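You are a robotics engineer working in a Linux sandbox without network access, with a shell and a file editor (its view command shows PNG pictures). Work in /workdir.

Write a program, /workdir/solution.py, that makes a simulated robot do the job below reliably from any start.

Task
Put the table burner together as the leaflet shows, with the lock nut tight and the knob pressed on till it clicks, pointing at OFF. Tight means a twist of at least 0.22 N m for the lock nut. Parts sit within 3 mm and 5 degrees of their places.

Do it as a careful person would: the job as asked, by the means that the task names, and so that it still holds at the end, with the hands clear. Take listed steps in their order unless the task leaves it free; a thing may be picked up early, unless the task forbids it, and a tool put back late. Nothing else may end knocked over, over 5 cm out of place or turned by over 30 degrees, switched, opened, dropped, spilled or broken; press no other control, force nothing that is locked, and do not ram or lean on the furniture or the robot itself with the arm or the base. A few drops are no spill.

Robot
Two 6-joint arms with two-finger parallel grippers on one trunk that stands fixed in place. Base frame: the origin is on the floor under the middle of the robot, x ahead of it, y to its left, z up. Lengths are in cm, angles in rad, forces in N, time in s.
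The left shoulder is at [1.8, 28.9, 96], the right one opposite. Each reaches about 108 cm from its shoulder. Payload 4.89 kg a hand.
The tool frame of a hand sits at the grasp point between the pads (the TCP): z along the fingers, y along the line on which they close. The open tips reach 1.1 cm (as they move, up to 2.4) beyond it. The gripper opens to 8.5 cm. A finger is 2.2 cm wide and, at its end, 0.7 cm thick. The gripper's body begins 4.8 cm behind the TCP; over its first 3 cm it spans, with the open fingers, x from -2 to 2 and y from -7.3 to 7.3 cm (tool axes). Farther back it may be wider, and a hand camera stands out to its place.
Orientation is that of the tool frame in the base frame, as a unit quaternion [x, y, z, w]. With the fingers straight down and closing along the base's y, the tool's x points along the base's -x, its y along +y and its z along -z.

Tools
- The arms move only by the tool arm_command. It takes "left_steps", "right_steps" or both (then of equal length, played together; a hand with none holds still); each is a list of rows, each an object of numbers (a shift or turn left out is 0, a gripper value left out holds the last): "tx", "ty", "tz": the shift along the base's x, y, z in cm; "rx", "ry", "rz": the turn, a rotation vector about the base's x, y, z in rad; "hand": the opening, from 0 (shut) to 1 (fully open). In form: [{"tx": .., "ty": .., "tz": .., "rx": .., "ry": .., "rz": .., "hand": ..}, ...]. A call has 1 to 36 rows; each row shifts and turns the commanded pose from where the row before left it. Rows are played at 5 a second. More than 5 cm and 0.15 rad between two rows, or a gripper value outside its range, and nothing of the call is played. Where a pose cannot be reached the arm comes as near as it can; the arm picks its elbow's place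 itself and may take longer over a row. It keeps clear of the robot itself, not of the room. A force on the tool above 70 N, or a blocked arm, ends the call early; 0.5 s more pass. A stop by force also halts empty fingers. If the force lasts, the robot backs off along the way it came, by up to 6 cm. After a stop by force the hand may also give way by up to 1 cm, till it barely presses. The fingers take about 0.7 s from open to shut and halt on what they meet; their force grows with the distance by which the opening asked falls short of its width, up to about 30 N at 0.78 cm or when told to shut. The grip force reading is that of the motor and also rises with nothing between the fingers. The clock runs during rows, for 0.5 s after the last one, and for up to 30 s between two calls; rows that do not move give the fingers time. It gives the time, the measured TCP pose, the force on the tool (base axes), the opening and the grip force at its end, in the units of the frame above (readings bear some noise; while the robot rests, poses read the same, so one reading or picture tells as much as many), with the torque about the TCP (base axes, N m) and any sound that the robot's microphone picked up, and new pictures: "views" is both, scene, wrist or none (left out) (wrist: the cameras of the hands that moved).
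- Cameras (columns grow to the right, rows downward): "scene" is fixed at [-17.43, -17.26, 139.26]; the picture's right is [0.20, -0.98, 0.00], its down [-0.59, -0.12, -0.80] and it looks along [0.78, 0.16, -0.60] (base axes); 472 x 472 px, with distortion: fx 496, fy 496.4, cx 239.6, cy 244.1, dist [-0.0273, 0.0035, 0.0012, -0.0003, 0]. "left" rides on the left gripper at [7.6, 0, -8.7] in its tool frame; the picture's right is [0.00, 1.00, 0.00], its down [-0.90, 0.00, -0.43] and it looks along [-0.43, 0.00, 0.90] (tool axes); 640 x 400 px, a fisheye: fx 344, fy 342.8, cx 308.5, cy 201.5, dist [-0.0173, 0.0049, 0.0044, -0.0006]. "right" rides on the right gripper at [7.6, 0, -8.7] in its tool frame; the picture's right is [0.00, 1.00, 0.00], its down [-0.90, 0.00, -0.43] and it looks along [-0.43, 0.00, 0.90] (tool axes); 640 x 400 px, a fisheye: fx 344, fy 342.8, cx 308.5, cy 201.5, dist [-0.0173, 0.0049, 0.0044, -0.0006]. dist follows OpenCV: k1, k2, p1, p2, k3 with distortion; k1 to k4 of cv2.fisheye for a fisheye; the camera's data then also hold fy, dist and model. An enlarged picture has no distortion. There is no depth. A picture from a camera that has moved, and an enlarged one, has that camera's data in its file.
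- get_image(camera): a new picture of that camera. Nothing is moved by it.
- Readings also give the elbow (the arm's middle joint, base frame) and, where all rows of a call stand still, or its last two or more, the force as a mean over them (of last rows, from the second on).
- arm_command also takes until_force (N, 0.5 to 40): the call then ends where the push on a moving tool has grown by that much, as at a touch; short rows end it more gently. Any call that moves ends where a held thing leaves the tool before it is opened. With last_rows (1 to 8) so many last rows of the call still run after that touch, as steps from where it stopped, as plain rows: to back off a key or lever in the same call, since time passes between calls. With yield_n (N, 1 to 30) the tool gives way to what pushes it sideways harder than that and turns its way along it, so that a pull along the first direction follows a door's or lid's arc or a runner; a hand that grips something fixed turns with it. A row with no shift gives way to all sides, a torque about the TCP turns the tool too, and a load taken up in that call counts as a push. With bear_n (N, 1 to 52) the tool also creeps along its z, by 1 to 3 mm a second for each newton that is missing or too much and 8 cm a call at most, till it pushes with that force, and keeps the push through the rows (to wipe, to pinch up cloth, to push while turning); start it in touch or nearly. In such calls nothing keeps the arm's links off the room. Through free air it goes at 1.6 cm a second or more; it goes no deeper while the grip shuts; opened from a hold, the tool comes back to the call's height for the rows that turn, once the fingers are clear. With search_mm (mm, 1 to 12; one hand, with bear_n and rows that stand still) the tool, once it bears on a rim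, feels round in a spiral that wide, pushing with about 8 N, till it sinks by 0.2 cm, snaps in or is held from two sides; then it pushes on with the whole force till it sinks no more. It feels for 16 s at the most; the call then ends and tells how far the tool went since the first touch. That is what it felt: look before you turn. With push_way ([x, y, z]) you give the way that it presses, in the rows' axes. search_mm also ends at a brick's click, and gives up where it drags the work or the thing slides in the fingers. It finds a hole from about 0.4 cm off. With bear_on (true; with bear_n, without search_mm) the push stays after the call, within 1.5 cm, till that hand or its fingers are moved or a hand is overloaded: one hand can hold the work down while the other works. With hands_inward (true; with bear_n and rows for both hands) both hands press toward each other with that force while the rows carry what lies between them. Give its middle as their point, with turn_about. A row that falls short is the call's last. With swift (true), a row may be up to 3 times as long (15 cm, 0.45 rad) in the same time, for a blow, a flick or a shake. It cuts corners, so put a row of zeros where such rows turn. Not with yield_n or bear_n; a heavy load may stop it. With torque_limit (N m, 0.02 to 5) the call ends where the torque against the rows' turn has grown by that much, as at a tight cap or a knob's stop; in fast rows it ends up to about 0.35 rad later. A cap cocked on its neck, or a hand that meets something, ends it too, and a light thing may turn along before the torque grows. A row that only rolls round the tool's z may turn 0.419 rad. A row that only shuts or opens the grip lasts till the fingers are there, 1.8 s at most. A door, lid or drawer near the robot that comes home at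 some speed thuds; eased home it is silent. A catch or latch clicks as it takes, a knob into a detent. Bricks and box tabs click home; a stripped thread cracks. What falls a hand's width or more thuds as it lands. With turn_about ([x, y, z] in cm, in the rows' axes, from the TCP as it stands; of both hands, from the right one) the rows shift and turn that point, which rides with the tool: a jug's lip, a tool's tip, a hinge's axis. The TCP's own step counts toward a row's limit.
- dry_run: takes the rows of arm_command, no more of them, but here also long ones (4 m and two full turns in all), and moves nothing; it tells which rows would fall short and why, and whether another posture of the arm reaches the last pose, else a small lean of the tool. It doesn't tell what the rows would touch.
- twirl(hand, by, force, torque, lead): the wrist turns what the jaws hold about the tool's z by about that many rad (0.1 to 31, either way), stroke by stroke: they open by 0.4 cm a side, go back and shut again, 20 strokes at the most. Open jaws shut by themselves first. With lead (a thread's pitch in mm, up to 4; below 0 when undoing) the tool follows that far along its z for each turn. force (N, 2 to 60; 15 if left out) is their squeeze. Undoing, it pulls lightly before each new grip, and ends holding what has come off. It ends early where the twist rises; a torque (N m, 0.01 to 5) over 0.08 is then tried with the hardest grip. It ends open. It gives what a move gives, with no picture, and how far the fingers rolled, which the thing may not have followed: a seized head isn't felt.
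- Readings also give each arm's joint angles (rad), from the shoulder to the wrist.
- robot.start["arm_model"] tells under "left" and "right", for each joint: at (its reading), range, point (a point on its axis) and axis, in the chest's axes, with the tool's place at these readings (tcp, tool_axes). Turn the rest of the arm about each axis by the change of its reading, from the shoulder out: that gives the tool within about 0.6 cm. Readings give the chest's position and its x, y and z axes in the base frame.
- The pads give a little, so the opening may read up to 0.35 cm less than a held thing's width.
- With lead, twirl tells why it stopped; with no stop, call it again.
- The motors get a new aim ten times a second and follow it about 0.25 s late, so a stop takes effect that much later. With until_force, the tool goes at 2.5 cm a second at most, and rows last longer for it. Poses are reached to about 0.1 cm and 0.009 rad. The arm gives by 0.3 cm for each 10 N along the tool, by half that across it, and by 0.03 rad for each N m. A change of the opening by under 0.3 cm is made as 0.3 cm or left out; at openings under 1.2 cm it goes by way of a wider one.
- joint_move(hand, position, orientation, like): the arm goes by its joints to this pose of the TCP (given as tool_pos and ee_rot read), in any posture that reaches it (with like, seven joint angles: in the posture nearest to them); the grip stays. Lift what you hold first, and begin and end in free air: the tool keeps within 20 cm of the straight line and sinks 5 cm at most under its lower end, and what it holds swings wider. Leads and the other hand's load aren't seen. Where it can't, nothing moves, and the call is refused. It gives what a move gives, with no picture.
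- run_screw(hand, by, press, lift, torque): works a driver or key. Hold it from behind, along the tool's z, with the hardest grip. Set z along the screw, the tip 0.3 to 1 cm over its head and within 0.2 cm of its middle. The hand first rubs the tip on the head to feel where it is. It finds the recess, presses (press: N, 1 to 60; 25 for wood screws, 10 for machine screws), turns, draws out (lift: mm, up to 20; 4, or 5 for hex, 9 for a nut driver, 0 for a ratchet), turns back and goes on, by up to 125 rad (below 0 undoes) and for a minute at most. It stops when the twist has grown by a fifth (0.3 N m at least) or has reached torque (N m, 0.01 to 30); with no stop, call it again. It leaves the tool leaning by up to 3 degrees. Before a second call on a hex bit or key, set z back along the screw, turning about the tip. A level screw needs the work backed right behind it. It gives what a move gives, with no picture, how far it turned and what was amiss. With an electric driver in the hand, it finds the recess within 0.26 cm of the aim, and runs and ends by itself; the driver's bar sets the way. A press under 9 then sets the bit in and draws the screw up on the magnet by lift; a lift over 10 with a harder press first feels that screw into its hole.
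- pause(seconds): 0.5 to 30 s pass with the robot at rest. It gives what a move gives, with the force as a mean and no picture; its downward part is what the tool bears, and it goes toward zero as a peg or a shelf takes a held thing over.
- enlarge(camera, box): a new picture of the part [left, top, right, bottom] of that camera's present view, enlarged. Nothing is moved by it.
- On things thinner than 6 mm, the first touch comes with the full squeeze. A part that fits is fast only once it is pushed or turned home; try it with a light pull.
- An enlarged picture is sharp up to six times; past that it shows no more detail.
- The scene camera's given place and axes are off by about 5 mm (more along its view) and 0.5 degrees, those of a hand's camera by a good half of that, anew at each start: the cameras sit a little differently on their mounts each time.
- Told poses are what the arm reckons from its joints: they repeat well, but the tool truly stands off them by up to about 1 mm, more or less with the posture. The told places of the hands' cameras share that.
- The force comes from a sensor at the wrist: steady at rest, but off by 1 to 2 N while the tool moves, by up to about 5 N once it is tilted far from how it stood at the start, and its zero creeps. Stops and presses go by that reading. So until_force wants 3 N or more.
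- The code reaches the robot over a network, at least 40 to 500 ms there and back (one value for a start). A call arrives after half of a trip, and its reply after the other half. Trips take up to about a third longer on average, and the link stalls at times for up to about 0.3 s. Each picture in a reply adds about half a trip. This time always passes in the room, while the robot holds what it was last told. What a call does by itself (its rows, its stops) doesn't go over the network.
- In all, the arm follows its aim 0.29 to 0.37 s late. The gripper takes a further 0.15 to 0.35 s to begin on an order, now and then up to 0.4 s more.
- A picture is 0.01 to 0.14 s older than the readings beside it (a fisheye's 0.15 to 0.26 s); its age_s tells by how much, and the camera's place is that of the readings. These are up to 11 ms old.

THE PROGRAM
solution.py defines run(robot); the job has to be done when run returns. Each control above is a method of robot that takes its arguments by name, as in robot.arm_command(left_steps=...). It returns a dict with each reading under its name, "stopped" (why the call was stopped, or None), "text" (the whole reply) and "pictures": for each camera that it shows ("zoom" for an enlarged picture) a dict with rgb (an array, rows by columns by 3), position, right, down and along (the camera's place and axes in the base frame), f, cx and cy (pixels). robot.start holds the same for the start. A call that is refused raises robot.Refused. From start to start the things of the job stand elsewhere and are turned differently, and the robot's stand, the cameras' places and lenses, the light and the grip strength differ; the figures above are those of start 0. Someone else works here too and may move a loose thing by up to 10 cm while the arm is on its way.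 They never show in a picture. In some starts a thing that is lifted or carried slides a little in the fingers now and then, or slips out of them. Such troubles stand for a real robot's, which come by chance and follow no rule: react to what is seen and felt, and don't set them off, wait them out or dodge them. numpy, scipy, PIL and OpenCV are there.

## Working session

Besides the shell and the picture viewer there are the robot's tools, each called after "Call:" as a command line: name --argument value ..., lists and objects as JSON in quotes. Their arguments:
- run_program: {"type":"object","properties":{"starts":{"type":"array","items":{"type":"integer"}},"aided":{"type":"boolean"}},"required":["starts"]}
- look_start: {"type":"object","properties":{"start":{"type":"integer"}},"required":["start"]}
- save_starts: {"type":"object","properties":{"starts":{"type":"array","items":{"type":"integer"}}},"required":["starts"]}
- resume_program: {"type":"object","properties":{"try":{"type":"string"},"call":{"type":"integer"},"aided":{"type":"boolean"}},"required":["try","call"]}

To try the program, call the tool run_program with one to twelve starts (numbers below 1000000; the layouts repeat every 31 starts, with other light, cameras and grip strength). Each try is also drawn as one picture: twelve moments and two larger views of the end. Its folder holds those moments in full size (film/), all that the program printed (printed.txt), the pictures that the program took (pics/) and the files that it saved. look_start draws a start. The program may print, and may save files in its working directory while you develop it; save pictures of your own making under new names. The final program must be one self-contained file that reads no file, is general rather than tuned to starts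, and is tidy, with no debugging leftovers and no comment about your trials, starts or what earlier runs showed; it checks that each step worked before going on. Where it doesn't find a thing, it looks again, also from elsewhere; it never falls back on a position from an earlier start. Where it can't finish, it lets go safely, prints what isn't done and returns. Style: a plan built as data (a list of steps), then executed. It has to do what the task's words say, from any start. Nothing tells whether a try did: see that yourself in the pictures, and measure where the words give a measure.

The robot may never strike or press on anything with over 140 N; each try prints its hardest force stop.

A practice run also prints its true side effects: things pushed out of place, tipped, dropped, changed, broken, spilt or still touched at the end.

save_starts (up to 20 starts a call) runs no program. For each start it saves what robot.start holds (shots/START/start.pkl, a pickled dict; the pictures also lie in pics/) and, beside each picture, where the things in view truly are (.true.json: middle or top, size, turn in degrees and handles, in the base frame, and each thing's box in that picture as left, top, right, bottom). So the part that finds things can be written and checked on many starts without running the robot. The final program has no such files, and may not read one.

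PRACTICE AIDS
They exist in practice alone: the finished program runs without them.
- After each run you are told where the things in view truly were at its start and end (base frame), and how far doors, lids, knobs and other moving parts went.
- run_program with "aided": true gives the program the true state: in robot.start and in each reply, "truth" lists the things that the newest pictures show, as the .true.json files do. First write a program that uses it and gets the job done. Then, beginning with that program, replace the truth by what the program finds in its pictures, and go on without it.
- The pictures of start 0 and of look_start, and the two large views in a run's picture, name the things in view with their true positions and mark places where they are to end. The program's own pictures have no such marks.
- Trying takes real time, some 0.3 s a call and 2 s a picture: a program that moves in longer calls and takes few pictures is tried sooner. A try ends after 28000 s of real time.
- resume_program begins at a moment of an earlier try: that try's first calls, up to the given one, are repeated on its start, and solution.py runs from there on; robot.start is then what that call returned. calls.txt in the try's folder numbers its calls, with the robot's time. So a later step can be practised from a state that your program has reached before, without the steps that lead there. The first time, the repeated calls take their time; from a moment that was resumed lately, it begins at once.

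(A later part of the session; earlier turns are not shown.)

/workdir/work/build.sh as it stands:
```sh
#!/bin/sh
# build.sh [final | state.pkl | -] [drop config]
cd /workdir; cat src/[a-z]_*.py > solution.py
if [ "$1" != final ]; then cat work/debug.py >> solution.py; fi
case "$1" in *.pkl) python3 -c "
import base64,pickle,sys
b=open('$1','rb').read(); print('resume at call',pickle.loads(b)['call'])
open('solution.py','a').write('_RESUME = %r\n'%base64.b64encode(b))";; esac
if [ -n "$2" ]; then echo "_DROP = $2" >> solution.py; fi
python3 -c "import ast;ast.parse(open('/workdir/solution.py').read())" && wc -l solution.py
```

```bash
cd /workdir && cat src/f_job.py work/debug.py
```

```text
# ---------------------------------------------------------------------------------------------
# Doing it
# ---------------------------------------------------------------------------------------------

ATTEMPTS = 10
NUT_TORQUE = 0.33
KNOB_PUSH = 26.0


class Job(Bench):
    def __init__(self, robot):
        super().__init__(Arm(robot))
        self.troubles = (Trouble, robot.Refused)
        self.places = []
        self.grip = None
        self.last_seen = None
        self.shunned = []
        self.doubtful = False
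        self.tightened = False

    def prepare(self):
        for _ in range(3):
            try:
                self.arm.park_other()
                self.arm.move(LOOKOUTS[0], width=OPEN)
                self.calibrate()
                self.take_stock()
                self.places = [place(thing.pose) for thing in self.loose if thing.shape.symmetric
                               and thing.shape.radius > 5]
                return
            except self.troubles as trouble:
                print(f"Looking around: {trouble}")
                self.back_off()
        raise Failure("the work could not be surveyed")

    # --- taking a part ---

    def effort(self, tool, opening):
        """How awkward it is to have the hand at this pose; infinite where it can't be there."""
        tilt, beyond_the_edge = lean(tool @ DOWN), tool[1, 2] > 0.6
        if tilt > (58 if beyond_the_edge else 43) or not -140 < yaw(tool) < 170 or not in_reach(shift(z=3) @ tool):
            return np.inf
        points = outline(tool, opening)
        if points[:, 2].min() < self.table:
            return np.inf
        room = self.room(np.vstack([points - back * tool[:3, 2] for back in (0, 1.5, 4)])).min()
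        if room < 0.08:
            return np.inf
        astray = abs(tool[1, 3] - self.body.pose[1, 3])
        tried = sum(abs(wrap(yaw(tool) - angle)) < 25 for angle in self.shunned)
        return tilt / 10 + abs(yaw(tool)) / 60 + 8 * max(0.0, 0.7 - room) + astray / 10 + 3 * tried

    def best_grip(self, pose, grips):
        """The grip that takes the least effort on a part at this pose, out of grips sorted by their cost."""
        best, least = None, np.inf
        for grip in grips:
            if grip.cost >= least:
                break
            effort = grip.cost + self.effort(pose @ grip.tool, grip.opening)
            if effort < least:
                best, least = grip, effort
        return best, least

    def close_in(self, tool):
        """Brings the open fingers down around a part."""
        self.arm.move(tool @ shift(z=-2.0))
        if self.arm.feel(tool, stride=0.5) and np.linalg.norm(place(tool) - place(self.arm.pose)) > 0.3:
            self.shunned.append(yaw(tool))
            raise Trouble("the fingers met something on their way down")

    def pick(self, step, thing):
        flat, spin = thing.laid_flat(self.table), 0 if step.shape.symmetric else 3
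        if np.abs(flat.skin() - thing.skin()).max() < 0.6:
            thing, spread = flat, (0.6, 0.6, 0.03, 0, 0, spin)
        else:
            spread = (0.4, 0.4, 0.2, 2, 2, spin)
        for _ in range(3):
            grip, effort = self.best_grip(thing.pose, step.grips)
            note("grip", effort, grip and (grip.fits, grip.cost, grip.spare, lean(thing.pose @ grip.tool @ DOWN)))
            if not grip:
                raise Trouble("it lies where the hand can't take it")
            self.travel(drawn_in(thing.pose @ grip.tool @ shift(z=-4.5)), grip.opening, over=[thing])
            before, thing = thing, self.examine(thing, spread, shift(*thing.middle()))
            if thing.match < GOOD - 0.1:
                raise Trouble("it is not where it was")
            if np.abs(untwist(inverse(before.pose) @ thing.pose) / (1, 1, 1, 15, 15, 15)).max() < 1:
                break
        self.close_in(thing.pose @ grip.tool)
        self.arm.grip(0.0)
        if not max(0.5 * grip.width, grip.width - 0.45) < self.arm.width < grip.width + 0.5:
            self.arm.grip(grip.opening)
            self.shunned.append(yaw(self.arm.pose))
            raise Trouble("the fingers did not close on it as they should")
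        self.grip, self.hold = grip, replace(thing, pose=inverse(self.arm.pose) @ thing.pose)
        self.shunned = []
        self.lift()

    def lift(self):
        """Lifts the part a little, and puts it back if it has slid towards the fingertips."""
        start, tip = self.arm.pose, (0, 0, fingertip(self.grip.width))
        nip = apply(inverse(self.hold.pose), tip)
        self.arm.move(shift(z=3.0) @ start, stride=0.6)
        self.measure_hold()
        slide = (apply(self.hold.pose, nip) - tip)[2]
        note("slide", slide, self.hold.match)
        if self.grip.fits and (slide > 0.5 or self.hold.match < 0.45):
            self.arm.feel(start, force=4.0)
            self.let_go(self.grip.spare)
            raise Trouble("it does not sit well in the fingers")

    def lost_hold(self):
        if self.hold and self.arm.width < 0.5 * self.grip.width:
            self.last_seen, self.hold = self.held().middle(), None
        return not self.hold

    def check_hold(self):
        if self.lost_hold():
            raise Trouble("it has slipped out of the fingers")

    def measure_hold(self):
        """Sees how the part sits in the fingers, allowing for a slide only where the picture calls for it."""
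        self.check_hold()
        tool, held = self.arm.pose, self.held()
        pads = moved_to(turn("z", yaw(tool)), apply(tool, (0, 0, fingertip(self.grip.width) - 0.8)))
        view, best, merit = self.arm.look(around(held, 1.0)), held, 0.0
        for spread, doubt in [((0.04, 0.08, 0.04, 0.5, 0.4, 0.5), 0.0), ((0.15, 0.08, 0.3, 3, 3, 1), 0.03),
                              ((0.5, 0.15, 0.7, 12, 12, 2), 0.08)]:
            if merit < 0.9 - 2 * doubt:
                fit = track(view, held, spread, self.things(), pads)
                if fit.match - doubt > merit:
                    best, merit = fit, fit.match - doubt
        if held.shape is KNOB and self.grip.fits:
            best = max(marked(view, best), best, key=lambda thing: thing.match)
        self.hold = Thing(held.shape, inverse(tool) @ (best if merit > 0.45 else held).pose, merit)

    def let_go(self, play):
        self.arm.grip(self.grip.width + play)
        thing, self.hold = self.held(), None
        self.last_seen = thing.middle()
        self.arm.move(drawn_in(self.arm.pose @ shift(z=-4)), stride=1.0)
        return thing

    def set_down(self, step):
        """Lays the held part on a free place of the table, so that it can be taken better from there."""
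        shape, tool, options = step.shape, inverse(self.hold.pose), []
        fitting = [grip for grip in step.grips if grip.fits]
        spin = turn("z", -yaw(tool) * shape.symmetric)
        for (lie, drawback), spot, angle in product(shape.lies, self.places, range(0, 360, 20)):
            thing = Thing(shape, shift(*spot[:2], self.table) @ turn("z", angle) @ lie @ spin)
            effort = self.effort(thing.pose @ tool, self.grip.opening)
            if np.isfinite(effort) and self.room(thing.skin()).min() > 1.0:
                later = 0 if shape.symmetric else min(30, self.best_grip(thing.pose, fitting)[1])
                options.append((effort + drawback + later, thing))
        if not options:
            raise Trouble("there is no place to set it down")
        thing = min(options, key=lambda option: option[0])[1]
        note("set down", thing.middle(), lean(thing.pose), lean(thing.pose @ tool @ DOWN), yaw(thing.pose @ tool))
        self.travel(drawn_in(shift(z=3.0) @ thing.pose @ tool), margin=1.5)
        self.check_hold()
        self.arm.feel(shift(z=-1.0) @ thing.pose @ tool, force=4.0)
        self.check_hold()
        self.let_go(self.grip.spare)
        self.loose.insert(0, thing)

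    # --- putting it on ---

    def tool_for(self, pose):
        """The tool pose that brings the held part to this pose, turned as suits the hand if the part is round."""
        goal = pose @ inverse(self.hold.pose)
        if self.hold.shape.symmetric and self.hold.shape is not KNOB:
            goal = pose @ turn("z", -yaw(goal)) @ inverse(self.hold.pose)
        return goal

    def over_seat(self, step, height):
        """The tool pose that has the held part this high over its seat."""
        seat = self.seated(step).pose
        if step.play < 0.5:
            outward = place(self.tool_for(seat))[:2] - place(seat)[:2]
            seat = shift(*0.06 * outward / np.linalg.norm(outward)) @ seat
        return self.tool_for(shift(z=height) @ seat)

    def gap(self, step):
        return self.held().pose[2, 3] - self.seated(step).pose[2, 3]

    def insert(self, step):
        margin = 1.0 + apart(self.held().pose, self.arm.pose) / 5 * step.shape.symmetric
        for last in (False, False, True):
            self.travel(self.clear(self.over_seat(step, step.depth + margin), self.arm.width, margin), margin=margin)
            self.check_hold()
            if last or self.body_stays():
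                break
        self.measure_hold()
        if self.arm.feel(self.over_seat(step, step.depth + 0.8), stride=0.5):
            self.check_hold()
            raise Trouble("it met something on its way down")
        self.arm.play(still(2))
        self.measure_hold()
        if not self.arm.feel(self.over_seat(step, step.depth + 0.3)):
            self.arm.feel(self.over_seat(step, -0.3))
        self.check_hold()
        note("gap", self.gap(step))
        if step.short < self.gap(step) < step.depth + 0.4:
            self.arm.play(still(2), bear_n=10, search_mm=4, push_way=[0, 0, -1])
            self.check_hold()
            note("gap after search", self.gap(step))
        if self.gap(step) > step.short:
            raise Trouble("it does not go into its place")
        return self.let_go(step.play)

    def screw(self, step, nut):
        """Runs the nut down its thread until the wrist feels the torque."""
        grip = step.grips[0]
        tool = shift(*self.seated(step).pose[:2, 3], nut.pose[2, 3]) @ grip.tool
        self.travel(tool @ shift(z=-4), grip.opening, margin=1.0)
        self.close_in(tool)
        if self.tightened:
            self.arm.twirl(by=-7, lead=-1.5)
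        self.tightened = any("torque asked" in self.arm.twirl(by=31, lead=1.5, torque=NUT_TORQUE) for _ in range(5))
        self.arm.move(shift(z=4) @ self.arm.pose, stride=1.0)
        if not self.tightened:
            raise Trouble("it does not come tight")

    def click(self, step, _knob):
        """Presses the knob home with the shut fingers, then turns it to OFF if it points elsewhere."""
        seat, grip = self.seated(step), step.grips[0]
        if not self.arm.clicked:
            top = seat.pose @ shift(z=KNOB.height + fingertip(0.0)) @ DOWN
            self.travel(top @ shift(z=-3.0), 0.0, margin=0.5)
            self.arm.move(top @ shift(z=-0.9))
            self.arm.feel(top @ shift(z=1.6), force=KNOB_PUSH, stride=0.15)
            self.arm.move(top @ shift(z=-3.0), stride=1.0)
            if not self.arm.clicked:
                raise Trouble("it does not click")
        self.travel(seat.pose @ grip.tool @ shift(z=-4.5), grip.opening, margin=1.0)
        knob = self.examine(seat, (0.15, 0.15, 0.15, 1, 1, 0))
        error = heading(inverse(seat.pose) @ knob.pose)
        if knob.match > GOOD and abs(error) > 2.5:
            start = error - 90 * round(error / 180)
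            self.arm.move(seat.pose @ turn("z", start) @ grip.tool @ shift(z=-4.5))
            self.close_in(seat.pose @ turn("z", start) @ grip.tool)
            self.arm.grip(0.0)
            goal = varied(self.arm.pose, seat.pose, (0, 0, 0, 0, 0, -error))
            self.arm.play(rows_along(self.arm.pose, [goal], 1.0) + still(2), torque_limit=0.4)
            self.arm.grip(grip.opening)
            self.arm.move(shift(z=4) @ self.arm.pose, stride=1.0)

    # --- checking it ---

    def offset(self, step, thing):
        """How far the thing is off its seat, as shares of what is allowed: level, in height, in tilt and in turn."""
        gap = inverse(self.seated(step).pose) @ thing.pose
        spin = 0.0 if step.shape.symmetric and step.shape is not KNOB else abs(heading(gap)) / 4.0
        tilt = lean(gap) / (2.0 if step.shape.symmetric and step.shape.radius > 5 else 4.8)
        return apart(gap, np.eye(4)) / 0.27, max(gap[2, 3], -0.5 * gap[2, 3]) / 0.27, tilt, spin

    def in_place(self, step, thing):
        return thing.match > GOOD and max(self.offset(step, thing)) < 1

    def inspect(self, step):
        """The part as it is seen at its seat: from one side or, if it seems amiss from there, from another."""
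        seat, sightings = self.seated(step), []
        if step.shape.symmetric:
            guess, spread, angles = seat, (0.2, 0.2, 0.3, 2, 2, 0), (0, 60)
        else:
            guess, spread = replace(seat, pose=seat.pose @ turn("y", 2.5)), (0.1, 0.1, 0.3, 1.5, 1.5, 2)
            angles = heading(seat.pose) - np.sign(heading(seat.pose)) * np.array([0, 30])
        for angle in angles:
            self.travel(self.arm.aimed_at(seat.middle(), 24, angle, 12 * (not step.shape.symmetric)), OPEN, margin=1.0)
            sightings.append(self.examine(guess, spread))
            note("confirm", step.part, untwist(inverse(seat.pose) @ sightings[-1].pose), sightings[-1].match)
            if self.in_place(step, sightings[-1]):
                return sightings[-1]
        return max(sightings, key=lambda thing: thing.match)

    # --- the steps as a whole ---

    def locate(self, step):
        """Where the step's part is now."""
        thing = None
        if not self.doubtful and self.known(step.shape):
            thing = self.known(step.shape)[0]
        elif self.last_seen is not None and np.linalg.norm((self.last_seen - self.seated(step).middle())[:2]) < 2.0:
            thing = self.inspect(step)
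            thing = thing if thing.match > GOOD else None
        if step.shape.symmetric:
            ways = self.look_near, self.look_for_changes, self.look_everywhere
        else:
            ways = self.look_everywhere, self.look_for_changes
        for way in ways:
            thing = thing or way(step, self.last_seen)
        if not thing:
            raise Failure(f"the {step.part} is not to be seen")
        self.loose = [other for other in self.loose if other is not thing]
        self.last_seen, self.doubtful = thing.middle(), False
        return thing

    def attempt(self, step):
        """Takes the step on from wherever the part is; returns whether it is done."""
        if self.lost_hold():
            thing = self.locate(step)
            level, _, tilt, _ = self.offset(step, thing)
            sits = level < 1.5 and tilt < 1.5 and thing.pose[2, 3] - self.seated(step).pose[2, 3] < step.short + 0.2
            if not (sits if step.finish else self.in_place(step, thing)):
                self.pick(step, thing)
        else:
            self.measure_hold()
        if self.hold:
            if not self.grip.fits or self.hold.match < 0.45:
                self.set_down(step)
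                return False
            thing = self.insert(step)
        if step.finish:
            getattr(self, step.finish)(step, thing)
        if not self.in_place(step, self.inspect(step)):
            raise Trouble("it is not seen in its place")
        return True

    def carry_out(self, step):
        self.last_seen, self.shunned, self.doubtful, self.arm.clicked = None, [], False, False
        self.earlier = None
        for _ in range(ATTEMPTS):
            try:
                self.earlier = self.earlier or self.overview()
                if self.attempt(step):
                    self.done.append(step)
                    return
            except self.troubles as trouble:
                print(f"The {step.part}: {trouble}")
                self.doubtful = True
                self.back_off()
        raise Failure(f"the {step.part} could not be put on")

    def back_off(self):
        way = self.arm.pose @ shift(z=-3) if self.lost_hold() else shift(z=3) @ self.arm.pose
        self.arm.play(rows_along(self.arm.pose, [drawn_in(way)], 1.0) + still(1))

    def wind_up(self):
        """Puts down what the hand may still hold and takes the hand away from the work."""
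        for _ in range(3):
            try:
                if not self.lost_hold():
                    self.set_down(PLAN[len(self.done)])
                self.travel(LOOKOUTS[0], OPEN)
                return
            except self.troubles as trouble:
                print(f"Clearing the hand: {trouble}")
                self.back_off()


def run(robot):
    job = Job(robot)
    try:
        job.prepare()
        for step in PLAN[len(job.done):]:
            job.carry_out(step)
    except Failure as failure:
        print(f"Stopped, as {failure}. Not done: {', '.join(step.part for step in PLAN if step not in job.done)}.")
    job.wind_up()


# ======================= development layer =======================
import pickle as _pk, time as _time, traceback as _tb, os as _os
np.set_printoptions(precision=2, suppress=True, linewidth=200)
_LOG = open("log.txt", "a"); _S = dict(n=0, t=0.0, pic=0, truth={}, recs=[])
_os.makedirs("dbg", exist_ok=True)
def note(*a):
    _LOG.write("[%d %.0fs] " % (_S["n"], _S["t"]) + " ".join(("%.2f" % x) if isinstance(x, float) else str(x) for x in a) + "\n"); _LOG.flush()
def _brief(text):
    return " | ".join(l for l in text.split("\n") if not l.startswith(("left", "right_", "right joints", "chest", "time_s")))[:600]
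def _name(shape):
    return next((k for k, v in SHAPES.items() if v is shape), "?")
class _Robot:
    def __init__(s, r): s.r = r; s.start = r.start; s.Refused = r.Refused
    def __getattr__(s, name):
        f = getattr(s.r, name)
        def call(**k):
            _S["n"] += 1
            r = f(**k); _S["t"] = r.get("time_s", _S["t"]) or _S["t"]
            for t in r.get("truth") or []: _S["truth"][t["name"] + (str(round(t["centre"][1])) if t["name"] == "pan support" else "")] = t
            _S["last_truth"] = r.get("truth")
            if name in ("get_image", "enlarge"): return r
            rows = k.get("right_steps", []); o = {a: b for a, b in k.items() if "steps" not in a}
            hand = [round(x["hand"] * 8.53, 2) for x in rows if "hand" in x]
            note("   ", name, len(rows), o or "", hand or "", r.get("right_tool_pos"), "F", r.get("right_ft_force"), "M", r.get("right_wrist_torque"), "w", r.get("right_width"), r.get("right_gripper_force"), _brief(r["text"]))
            return r
        return call
def _pack(t): return (_name(t.shape), t.pose, t.match)
def _draw(view, things, others, label):
    im = (255 * (view.image[..., ::-1] / 255) ** .7).astype(np.uint8).copy()
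    for t, c in things:
        for u in view.project(apply(t.pose, visible_edges(view, t, others)[:, :3])):
            cv2.circle(im, tuple(map(int, np.round(u))), 1, c, -1)
    cv2.imwrite("dbg/%03d_%s.jpg" % (_S["n"], label.replace(" ", "_")), im, [cv2.IMWRITE_JPEG_QUALITY, 88])
_vinit = View.__init__
def _vi(self, picture, mount, hand):
    _vinit(self, picture, mount, hand); self.n = _S["n"]
    _pk.dump(dict(picture={k: v for k, v in picture.items() if k != "rgb"}, png=cv2.imencode(".jpg", picture["rgb"], [cv2.IMWRITE_JPEG_QUALITY, 97])[1], mount=mount, width=hand.shape.half * 2, tool=hand.pose, truth=_S.get("last_truth")), open("dbg/view%03d.pkl" % self.n, "wb"))
View.__init__ = _vi
_track = track
def track(view, thing, spread, others=(), frame=None):
    t0 = _time.process_time(); r = _track(view, thing, spread, others, frame); n = _name(thing.shape)
    tr = [t for t in (_S.get("last_truth") or []) if t["name"].endswith(n)]
    tr = min(tr, key=lambda t: np.linalg.norm(t["centre"] - r.middle())) if tr else None
    note("track", n, "at", place(r.pose), "lean %.1f head %.1f" % (lean(r.pose), heading(r.pose)), "change", untwist(inverse(thing.pose) @ r.pose), "match", r.match, "colour", colour_share(view, r, others), "%.1fs" % (_time.process_time() - t0),
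         ("TRUE", tr["centre"], tr["foot_top_z"], tr["yaw"], tr["tilt"]) if tr else "")
    _draw(view, [(r, (0, 255, 0))], others, n)
    _S["recs"].append((view.n, _pack(thing), np.array(spread), [_pack(o) for o in others], _pack(r), frame)); _pk.dump(_S["recs"], open("dbg/tracks.pkl", "wb"))
    return r
_search = search
def search(view, shape, *a, **k):
    t0 = _time.process_time(); r = _search(view, shape, *a, **k); note("search", _name(shape), [(t.middle().round(1).tolist(), round(lean(t.pose)), round(t.match, 2)) for t in r[:5]], "%.1fs" % (_time.process_time() - t0)); return r
_cal = calibrate
def calibrate(views, body):
    b, m = _cal(views, body); note("calibrate", untwist(b.pose), b.match, untwist(m)); return b, m
_tinit = Trouble.__init__
def _ti(self, *a):
    _tinit(self, *a); note("TROUBLE", *a)
Trouble.__init__ = _ti
_carry = Job.carry_out
def _co(self, step):
    i = PLAN.index(step); note("==== STEP", i, step.part)
    _pk.dump(dict(i=i, call=_S["n"], body=_pack(self.body), mount=self.arm.mount, eye=self.arm.eye, lens=self.arm.lens.__dict__, loose=[_pack(v) for v in self.loose], places=self.places), open("dbg/state%02d.pkl" % i, "wb"))
    try:
        return _carry(self, step)
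    except Failure as f:
        note("FAILED", f, [(k, v["centre"], v["tilt"]) for k, v in _S["truth"].items() if k.startswith(step.part)][-3:])
        if not (_DROP and i >= 7): raise
        self.back_off(); self.hold = None; self.done.append(step)
Job.carry_out = _co
_RESUME = None
_DROP = None
_insert, _move = Job.insert, Arm.move
def _ins(self, step):
    i = PLAN.index(step); rnd = _S.setdefault("rnd", np.random.default_rng(int(abs(self.body.pose[0, 3]) * 1e4)))
    if _DROP and i in _DROP["steps"] and _S.setdefault("drops", []).count(i) < _DROP.get("times", 1):
        _S["drops"].append(i)
        if rnd.random() < _DROP["p"]: _S["drop"] = rnd.uniform(*_DROP.get("span", (0.1, 1.0)))
    return _insert(self, step)
def _mv(self, *path, stride=4.5, width=None):
    if "drop" not in _S: return _move(self, *path, stride=stride, width=width)
    rows = rows_along(self.pose, path, stride) + still(4); share = _S.pop("drop")
    run = np.cumsum([np.hypot(r.get("tx", 0), r.get("ty", 0)) for r in rows]); k = int(np.searchsorted(run, share * run[-1]))
    rows = rows[:k + 3]; rows[max(0, k - 1)]["hand"] = float((self.width + 0.6) / OPEN)
    self.play(rows); self.grip(0.0); note("DROP at share", share, place(self.pose), "w", self.width)
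    raise Trouble("dropped for a test")
Job.insert, Arm.move = _ins, _mv
_lfc = Bench.look_for_changes
def _lf(self, step, point):
    _pk.dump(dict(n=_S["n"], earlier=self.earlier.n, part=step.part, things=[_pack(t) for t in self.things()], table=self.table), open("dbg/lost%03d.pkl" % _S["n"], "wb"))
    return _lfc(self, step, point)
Bench.look_for_changes = _lf
_loc = Job.locate
def _lc(self, step):
    t = _loc(self, step); tr = [x for x in (_S.get("last_truth") or []) if x["name"] == step.part]
    tr = min(tr, key=lambda x: np.linalg.norm(x["centre"] - t.middle())) if tr else None
    if _S.get("drops") and _S["drops"][-1] == PLAN.index(step): note("FOUND", t.middle(), "lean %.0f" % lean(t.pose), t.match, ("TRUE", tr["centre"], tr["tilt"]) if tr else "")
    return t
Job.locate = _lc
def _resume(robot):
    import base64; st = _pk.loads(base64.b64decode(_RESUME)); un = lambda p: Thing(SHAPES[p[0]], p[1], p[2])
    def ainit(self, robot):
        self.robot, self.reading, self.mount, self.eye = robot, robot.arm_command(right_steps=still(1)), st["mount"], st["eye"]
        self.clicked = False; self.lens = Lens.__new__(Lens); self.lens.__dict__.update(st["lens"])
    Arm.__init__ = ainit; _S["n"] = st["call"]
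    def prep(self):
        self.body = un(st["body"]); self.loose = [un(v) for v in st["loose"]]; self.places = st["places"]; self.done = list(PLAN[:st["i"]])
    Job.prepare = prep
_run = run
def run(robot):
    if _RESUME: _resume(robot)
    try:
        _run(_Robot(robot)); note("END")
    except Exception:
        note(_tb.format_exc()); print(_tb.format_exc()[-600:])
```

```bash
cd /workdir && work/build.sh - && cat work/sum.py && nproc
```

```text
1672 solution.py
import sys,glob,re
for d in sorted(glob.glob(f'/workdir/runs/{sys.argv[1]}_*'),key=lambda d:int(d.split('start')[1])):
    print('##',d.split('/')[-1]); out=[]
    for l in open(d+'/log.txt'):
        l=l.rstrip()
        if '==== STEP' in l: out.append('\n '+l.split(']')[0]+'] '+l.split('STEP ')[1][:14]+':')
        elif '] gap' in l: out.append(' g'+l.split()[-1])
        elif '] confirm' in l: out.append(' c['+re.sub(r'\s+',' ',l.split('[')[2]))
        elif 'TROUBLE' in l: out.append(' !!'+l.split(']')[0][1:]+l.split('TROUBLE')[1][:75]+'!!')
        elif 'Error' in l or 'END' in l or 'DROP' in l or 'FOUND' in l or 'FAILED' in l or '] set down' in l: out.append('\n      '+re.sub(r'\s+',' ',l)[:170])
    t=''.join(out)
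    if len(sys.argv)>2: t='\n'.join(x for x in t.split('\n') if '!!' in x or 'Error' in x or 'END' in x or 'DROP' in x or 'FOUND' in x or 'FAILED' in x or 'set down' in x or x.count(' c[')>1)
    print(t)
2
```

Call:
run_program --starts '[12,25,3,8]' --aided true

```text
start 12: the program ran to its end; ended at 752 s after 307 calls; force stops 0; side effects: none; picture: runs/018_start12/film.png
truly, at the start (base frame, cm): burner body middle [57.1, -7.4, 78.8], turned -4.0 degrees; pan support middle [90.2, -7.8, 78.1], turned -178.0 degrees; pan support middle [90.1, -3.4, 78.1], turned -178.0 degrees; pan support middle [89.9, 0.9, 78.1], turned -178.0 degrees; pan support middle [89.8, 5.3, 78.1], turned -178.0 degrees; drip dish middle [31.3, 1.4, 74.7], turned -7.0 degrees; burner base middle [29.4, -15.5, 75.0], turned 4.0 degrees; small flame crown middle [73.5, -20.2, 75.0], turned -4.0 degrees; small enamel disc middle [86.1, -20.3, 74.7], turned 8.0 degrees; large flame crown middle [77.3, 5.2, 75.0], turned -7.0 degrees; enamel ring middle [77.9, -10.1, 74.7], turned 1.0 degrees; lock nut middle [38.9, -12.1, 74.6], turned 19.0 degrees; gas knob middle [40.5, -21.7, 75.1], turned 2.0 degrees; leaflet middle [56.0, 24.2, 87.3], turned 1.0 degrees; drying block middle [88.7, -1.3, 75.2], turned 2.0 degrees
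truly, at the end (base frame, cm): burner body middle [57.1, -7.4, 78.8], turned -4.0 degrees; pan support middle [62.5, -12.1, 83.6], turned -49.0 degrees; pan support middle [63.2, -0.9, 83.6], turned 41.0 degrees; pan support middle [51.3, -11.4, 83.6], turned -139.0 degrees; pan support middle [51.9, -0.2, 83.6], turned 131.0 degrees; drip dish middle [57.3, -6.1, 80.7], turned -42.0 degrees; burner base middle [57.2, -6.1, 81.8], turned 3.0 degrees; small flame crown middle [57.2, -6.1, 83.5], turned -5.0 degrees; small enamel disc middle [57.2, -6.1, 84.6], turned 10.0 degrees; large flame crown middle [57.2, -6.1, 83.1], turned -9.0 degrees; enamel ring middle [57.2, -6.0, 84.3], turned 0.0 degrees; lock nut middle [57.2, -6.1, 81.9], turned 5.0 degrees; gas knob middle [56.4, -18.9, 81.4], turned -3.0 degrees; leaflet middle [56.0, 24.2, 87.3], turned 1.0 degrees

start 25: the program ran to its end; ended at 791 s after 302 calls; force stops 0; side effects: none; picture: runs/018_start25/film.png
truly, at the start (base frame, cm): burner body middle [55.9, -4.4, 78.8], turned 0.0 degrees; pan support middle [89.6, -13.2, 78.1], turned 165.0 degrees; pan support middle [90.7, -8.9, 78.1], turned 165.0 degrees; pan support middle [91.8, -4.7, 78.1], turned 165.0 degrees; pan support middle [93.0, -0.4, 78.1], turned 165.0 degrees; drip dish middle [31.8, 5.4, 74.7], turned -12.0 degrees; burner base middle [30.8, -17.7, 75.0], turned -9.0 degrees; small flame crown middle [74.8, -20.0, 75.0], turned -14.0 degrees; small enamel disc middle [86.8, -19.9, 74.7], turned 13.0 degrees; large flame crown middle [76.9, 5.1, 75.0], turned 9.0 degrees; enamel ring middle [75.5, -9.6, 74.7], turned -7.0 degrees; lock nut middle [39.8, -8.1, 74.6], turned -9.0 degrees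; gas knob middle [40.2, -19.8, 75.1], turned 0.0 degrees; leaflet middle [57.5, 27.6, 87.3], turned -3.0 degrees
truly, at the end (base frame, cm): burner body middle [55.9, -4.4, 78.8], turned 0.0 degrees; pan support middle [61.6, -8.8, 83.7], turned -45.0 degrees; pan support middle [61.5, 2.6, 83.6], turned 45.0 degrees; pan support middle [50.2, -8.8, 83.6], turned -135.0 degrees; pan support middle [50.2, 2.5, 83.6], turned 135.0 degrees; drip dish middle [55.8, -3.1, 80.7], turned -9.0 degrees; burner base middle [55.9, -3.1, 81.8], turned -9.0 degrees; small flame crown middle [55.8, -3.2, 83.5], turned -14.0 degrees; small enamel disc middle [55.8, -3.2, 84.6], turned -15.0 degrees; large flame crown middle [55.9, -3.1, 83.1], turned 9.0 degrees; enamel ring middle [55.9, -3.1, 84.3], turned -8.0 degrees; lock nut middle [55.8, -3.1, 81.9], turned -22.0 degrees; gas knob middle [55.9, -15.9, 81.4], turned 0.0 degrees; leaflet middle [57.5, 27.6, 87.3], turned -3.0 degrees

start 3: the program ran to its end; ended at 880 s after 317 calls; force stops 0; side effects: none; picture: runs/018_start3/film.png
truly, at the start (base frame, cm): burner body middle [56.9, -3.7, 78.8], turned 4.0 degrees; pan support middle [91.3, -8.8, 78.1], turned -178.0 degrees; pan support middle [91.2, -4.4, 78.1], turned -178.0 degrees; pan support middle [91.1, 0.0, 78.1], turned -178.0 degrees; pan support middle [91.0, 4.4, 78.1], turned -178.0 degrees; drip dish middle [31.7, 3.8, 74.7], turned -2.0 degrees; burner base middle [31.0, -14.4, 75.0], turned 2.0 degrees; small flame crown middle [66.1, -23.5, 75.0], turned 1.0 degrees; small enamel disc middle [83.6, -19.8, 74.7], turned 20.0 degrees; large flame crown middle [78.2, 4.9, 75.0], turned 8.0 degrees; enamel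 ring middle [77.3, -9.2, 74.7], turned 0.0 degrees; lock nut middle [41.1, -10.8, 74.6], turned -6.0 degrees; gas knob middle [51.1, -23.4, 75.1], turned -8.0 degrees; leaflet middle [49.2, 24.8, 87.3], turned 0.0 degrees
truly, at the end (base frame, cm): burner body middle [57.0, -3.7, 78.8], turned 4.0 degrees; pan support middle [62.9, -7.6, 83.6], turned -41.0 degrees; pan support middle [62.0, 3.6, 83.6], turned 49.0 degrees; pan support middle [51.7, -8.5, 83.6], turned -131.0 degrees; pan support middle [50.8, 2.7, 83.6], turned 139.0 degrees; drip dish middle [56.9, -2.5, 80.7], turned -6.0 degrees; burner base middle [56.9, -2.4, 81.8], turned 1.0 degrees; small flame crown middle [56.9, -2.4, 83.5], turned 46.0 degrees; small enamel disc middle [56.9, -2.5, 84.6], turned 14.0 degrees; large flame crown middle [56.9, -2.5, 83.1], turned 10.0 degrees; enamel ring middle [56.9, -2.4, 84.3], turned -1.0 degrees; lock nut middle [56.9, -2.5, 81.9], turned -22.0 degrees; gas knob middle [57.9, -15.2, 81.4], turned 5.0 degrees; leaflet middle [49.2, 24.8, 87.3], turned 0.0 degrees

start 8: the program ran to its end; ended at 746 s after 299 calls; force stops 0; side effects: none; picture: runs/018_start8/film.png
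truly, at the start (base frame, cm): burner body middle [57.5, -4.8, 78.8], turned 1.0 degrees; pan support middle [90.7, -4.0, 78.1], turned -175.0 degrees; pan support middle [90.3, 0.4, 78.1], turned -175.0 degrees; pan support middle [89.9, 4.8, 78.1], turned -175.0 degrees; pan support middle [89.6, 9.1, 78.1], turned -175.0 degrees; drip dish middle [33.1, 7.5, 74.7], turned 9.0 degrees; burner base middle [30.0, -16.1, 75.0], turned 12.0 degrees; small flame crown middle [74.5, -21.8, 75.0], turned 5.0 degrees; small enamel disc middle [85.9, -21.4, 74.7], turned -28.0 degrees; large flame crown middle [77.3, 6.0, 75.0], turned 6.0 degrees; enamel ring middle [77.3, -9.2, 74.7], turned 0.0 degrees; lock nut middle [42.1, -10.9, 74.6], turned -31.0 degrees; gas knob middle [40.6, -16.9, 75.1], turned 16.0 degrees; leaflet middle [65.5, 25.3, 87.3], turned -2.0 degrees
truly, at the end (base frame, cm): burner body middle [57.5, -4.8, 78.8], turned 1.0 degrees; pan support middle [63.1, -9.1, 83.6], turned -44.0 degrees; pan support middle [63.0, 2.1, 83.6], turned 46.0 degrees; pan support middle [51.9, -9.3, 83.6], turned -134.0 degrees; pan support middle [51.7, 2.0, 83.6], turned 136.0 degrees; drip dish middle [57.4, -3.6, 80.7], turned 9.0 degrees; burner base middle [57.4, -3.5, 81.8], turned 12.0 degrees; small flame crown middle [57.4, -3.6, 83.5], turned 2.0 degrees; small enamel disc middle [57.5, -3.6, 84.6], turned -31.0 degrees; large flame crown middle [57.4, -3.6, 83.1], turned 7.0 degrees; enamel ring middle [57.4, -3.6, 84.3], turned -1.0 degrees; lock nut middle [57.4, -3.5, 81.9], turned -45.0 degrees; gas knob middle [57.6, -16.3, 81.4], turned 1.0 degrees; leaflet middle [65.5, 25.3, 87.3], turned -2.0 degrees
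```

```bash
cd /workdir && ls runs | tail -8 && python3 work/sum.py 018 && grep -h "slide\|flip" runs/018_*/log.txt | cut -c1-60 | awk '{printf "%s %s %s; ", $3,$4,$5} END {print ""}'
```

```text
016_start27
016_start28
016_start29
016_start30
018_start12
018_start25
018_start3
018_start8
## 018_start3

 [39 79s] 0 drip dish: g0.05 c[ 0.05 -0.04 -0.02 0.02 0.03 -0. ] 0.97
 [60 122s] 1 burner base: g-0.00 c[ 0.07 0.03 -0.03 -0.03 0.06 -0. ] 0.92
 [81 164s] 2 lock nut: g0.88 c[ 0.06 -0.02 -0.14 -0.61 -0.27 -0. ] 0.86
 [109 414s] 3 small flame : g-0.01 c[ 0.07 0.01 -0.04 0. 0.12 -0. ] 0.96
 [130 454s] 4 small enamel: g0.01 c[ 0.03 -0.05 -0.06 -0.16 -0.37 0. ] 0.78
 [151 495s] 5 large flame : g0.36 g-0.05 c[ 0.06 -0.01 -0. 0.04 0.04 0. ] 0.94
 [173 541s] 6 enamel ring: g-0.00 c[ 0.03 0.07 -0.06 -0.03 -0.19 -0. ] 0.87
 [194 583s] 7 gas knob: g0.11 c[ 0.09 0.04 -0.05 0.01 0.06 0.22] 0.96
 [230 661s] 8 pan support: g1.58 g-0.21 c[-0.05 0. -0.06 0.14 2.35 -0.02] 0.90
 [252 724s] 9 pan support: g-0.06 c[ 0.03 0. -0.09 0.09 3.36 -0.07] 0.88
 [273 767s] 10 pan support: g1.50 g-0.18 c[-0. -0.03 -0.11 0.2 3.36 -0.06] 0.84
 [295 828s] 11 pan support: g-0.09 c[-0.04 -0.04 -0.05 0.16 2.76 -0.01] 0.88
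      [317 880s] END
## 018_start8

 [33 66s] 0 drip dish: g-0.06 c[-0. 0.02 -0.04 0.12 0.01 0. ] 0.96
 [54 106s] 1 burner base: g-0.05 c[-0.01 0.02 -0.05 0.03 0. 0. ] 0.90
 [75 146s] 2 lock nut: g0.88 c[ 0.07 0.02 -0.12 -0.23 -0.3 0. ] 0.85
 [103 386s] 3 small flame : g-0.02 c[-0.03 0.01 -0.05 0.05 0.04 0. ] 0.93
 [124 422s] 4 small enamel: g0.02 c[ 0.02 -0.03 -0.02 0.18 -0.56 0. ] 0.79
 [145 460s] 5 large flame : g-0.02 c[-0.07 -0.03 -0.03 0.08 -0.05 0. ] 0.91
 [166 496s] 6 enamel ring: g0.37 c[-0.04 -0. -0.06 0.08 -0.3 0. ] 0.83
 [187 533s] 7 gas knob: g0.09 c[ 0.05 0.04 -0.02 0.08 0.03 0.51] 0.93
 [214 579s] 8 pan support: g-0.04 c[-0.04 -0.01 -0.05 0.13 2.47 -0.03] 0.90
 [235 618s] 9 pan support: g-0.12 c[ 0.03 -0.01 -0.16 0.22 3.45 0.06] 0.85
 [256 658s] 10 pan support: g-0.05 c[-0. 0.01 -0.08 0.16 3.09 0.08] 0.84
 [277 698s] 11 pan support: g0.02 c[-0.01 0.04 -0.08 0.59 2.65 0.23] 0.86
      [299 746s] END
## 018_start12

 [37 68s] 0 drip dish: g0.04 c[ 0.08 -0.01 -0.04 0.03 0. 0. ] 0.96
 [60 112s] 1 burner base: g-0.02 c[ 0.05 0.06 -0.04 -0.02 0.02 -0. ] 0.92
 [81 149s] 2 lock nut: g0.88 c[ 0.06 0. -0.09 0.31 -0.13 -0. ] 0.86
 [109 374s] 3 small flame : g-0.01 c[-0.01 0.03 0. 0.04 0.06 -0. ] 0.96
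 [130 409s] 4 small enamel: g-0.06 c[ 0.05 0.03 -0.05 0.08 -0.45 0. ] 0.77
 [151 446s] 5 large flame : g-0.02 c[ 0.02 -0. -0. 0.02 -0.06 -0. ] 0.93
 [172 483s] 6 enamel ring: g0.32 c[ 0.02 0.05 -0.04 0.05 -0.17 0. ] 0.85
 [193 519s] 7 gas knob: g0.95 g0.14 c[ 0.01 0.02 -0.01 0.03 0.03 0.5 ] 0.93
 [221 570s] 8 pan support: g0.07 c[-0.06 -0.02 -0.04 0.18 2.07 0.14] 0.89
 [242 610s] 9 pan support: g-0.05 c[ 0.01 -0. -0.07 0.25 3.12 0.03] 0.88
 [263 648s] 10 pan support: g-0.10 c[-0.03 0.02 -0.11 0.16 2.99 -0.08] 0.82
 [284 687s] 11 pan support: g1.56 g-0.21 c[-0.04 0.01 -0.07 0.05 2.27 -0. ] 0.86
      [307 752s] END
## 018_start25

 [34 73s] 0 drip dish: g0.00 c[-0.05 0.01 -0.03 0.11 0.04 0. ] 0.97
 [55 117s] 1 burner base: g-0.03 c[ 0.05 0.01 -0.02 0.07 0.03 0. ] 0.93
 [76 159s] 2 lock nut: g0.92 c[ 0.06 0.01 -0.12 -0.23 -0.24 -0. ] 0.85
 [104 378s] 3 small flame : g0.02 c[ 0.06 0.07 -0.01 0.06 0.08 -0. ] 0.95
 [125 419s] 4 small enamel: g-0.00 c[ 0.01 -0.04 -0.04 0.15 -0.39 0. ] 0.81
 [146 460s] 5 large flame : g0.01 c[ 0. -0.05 -0.03 0.11 0.06 -0. ] 0.95
 [167 502s] 6 enamel ring: g0.36 c[ 0.04 0.06 -0.07 0.06 -0.13 -0. ] 0.86
 [188 542s] 7 gas knob: g0.13 c[ 0.03 0.03 -0.02 0.07 0.06 -0.4 ] 0.92
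 [215 593s] 8 pan support: g-0.07 c[-0.04 0.01 -0.03 0.03 2.49 0. ] 0.91
 [236 637s] 9 pan support: g-0.08 c[ 0.06 0.02 -0.12 0.32 3.51 0.06] 0.86
 [257 680s] 10 pan support: g1.57 g-0.06 c[-0.01 -0.01 -0.05 0.02 2.68 0.07] 0.81
 [279 728s] 11 pan support: g1.78 g0.09 c[-0.04 0.04 -0.05 0.12 2.12 0.08] 0.91
      [302 791s] END
slide 0.02 0.87; slide -0.01 0.90; slide 0.01 0.76; slide 0.01 0.94; slide -0.01 0.79; slide 0.01 0.92; slide -0.00 0.91; slide -0.00 0.92; slide -0.02 0.94; slide -0.00 0.96; slide 0.01 0.93; slide -0.04 0.96; slide 0.03 0.91; slide -0.01 0.85; slide 0.00 0.76; slide 0.02 0.96; slide -0.01 0.78; slide -0.00 0.94; slide -0.01 0.91; slide -0.02 0.93; slide -0.04 0.96; slide -0.02 0.96; slide 0.04 0.96; slide 0.02 0.97; slide 0.03 0.93; slide -0.03 0.90; slide 0.02 0.79; slide 0.01 0.94; slide 0.01 0.81; slide -0.01 0.90; slide 0.03 0.88; slide -0.01 0.89; slide -0.01 0.96; slide 0.02 0.94; slide 0.05 0.96; slide -0.02 0.97; slide 0.05 0.88; slide 0.00 0.88; slide -0.02 0.75; slide -0.00 0.95; slide -0.02 0.82; slide 0.00 0.89; slide 0.03 0.87; slide -0.02 0.87; slide -0.03 0.94; slide -0.04 0.95; slide -0.02 0.95; slide -0.03 0.96; 
```

View /workdir/runs/018_start12/film.png

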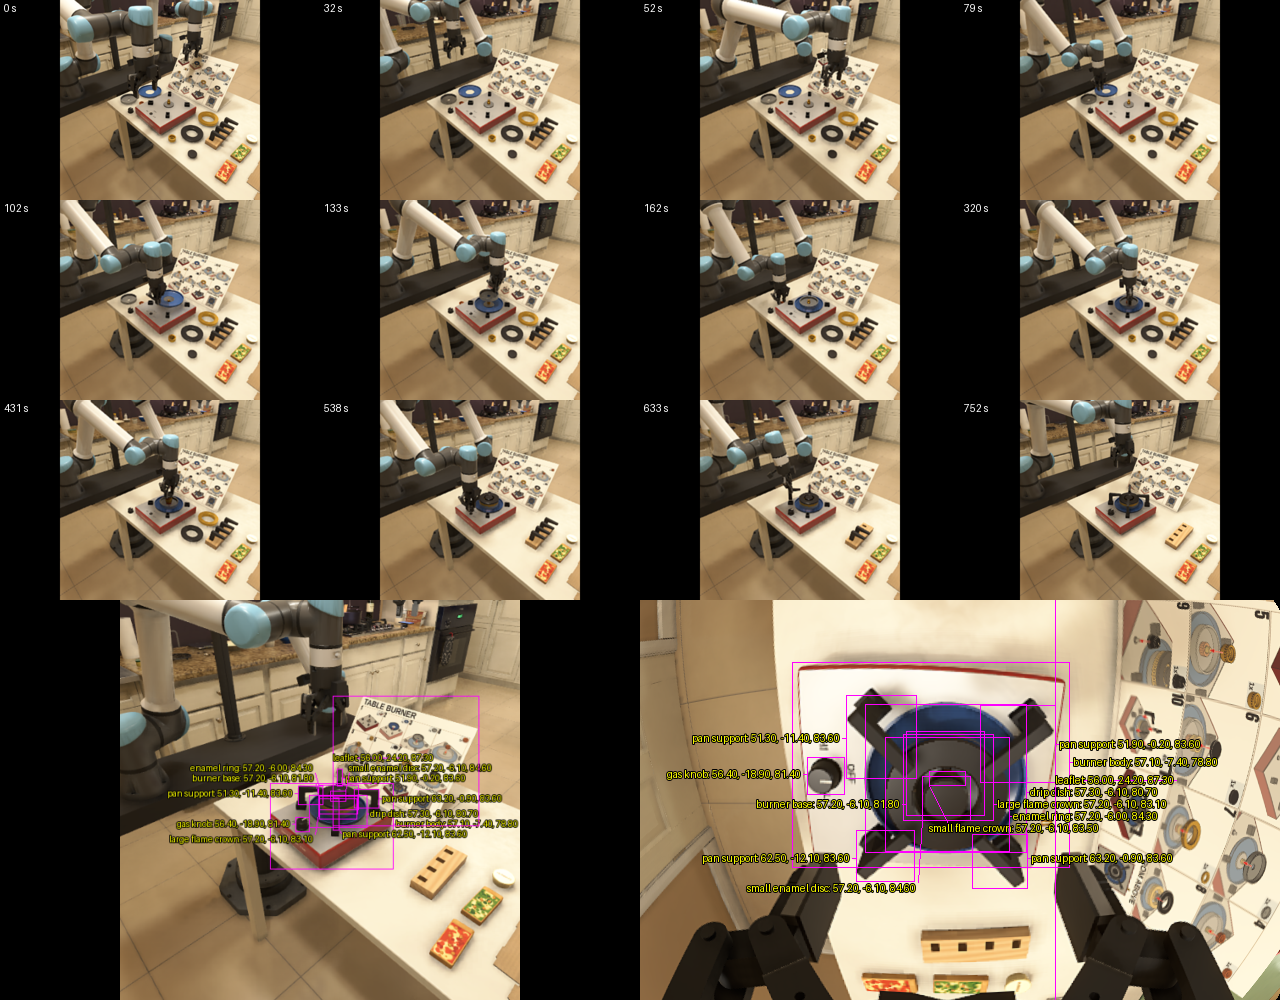

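```bash
cd /workdir && work/build.sh - "dict(steps=range(12),p=0.6,times=1,span=(0.1,1.0))"
```

```text
1673 solution.py
```

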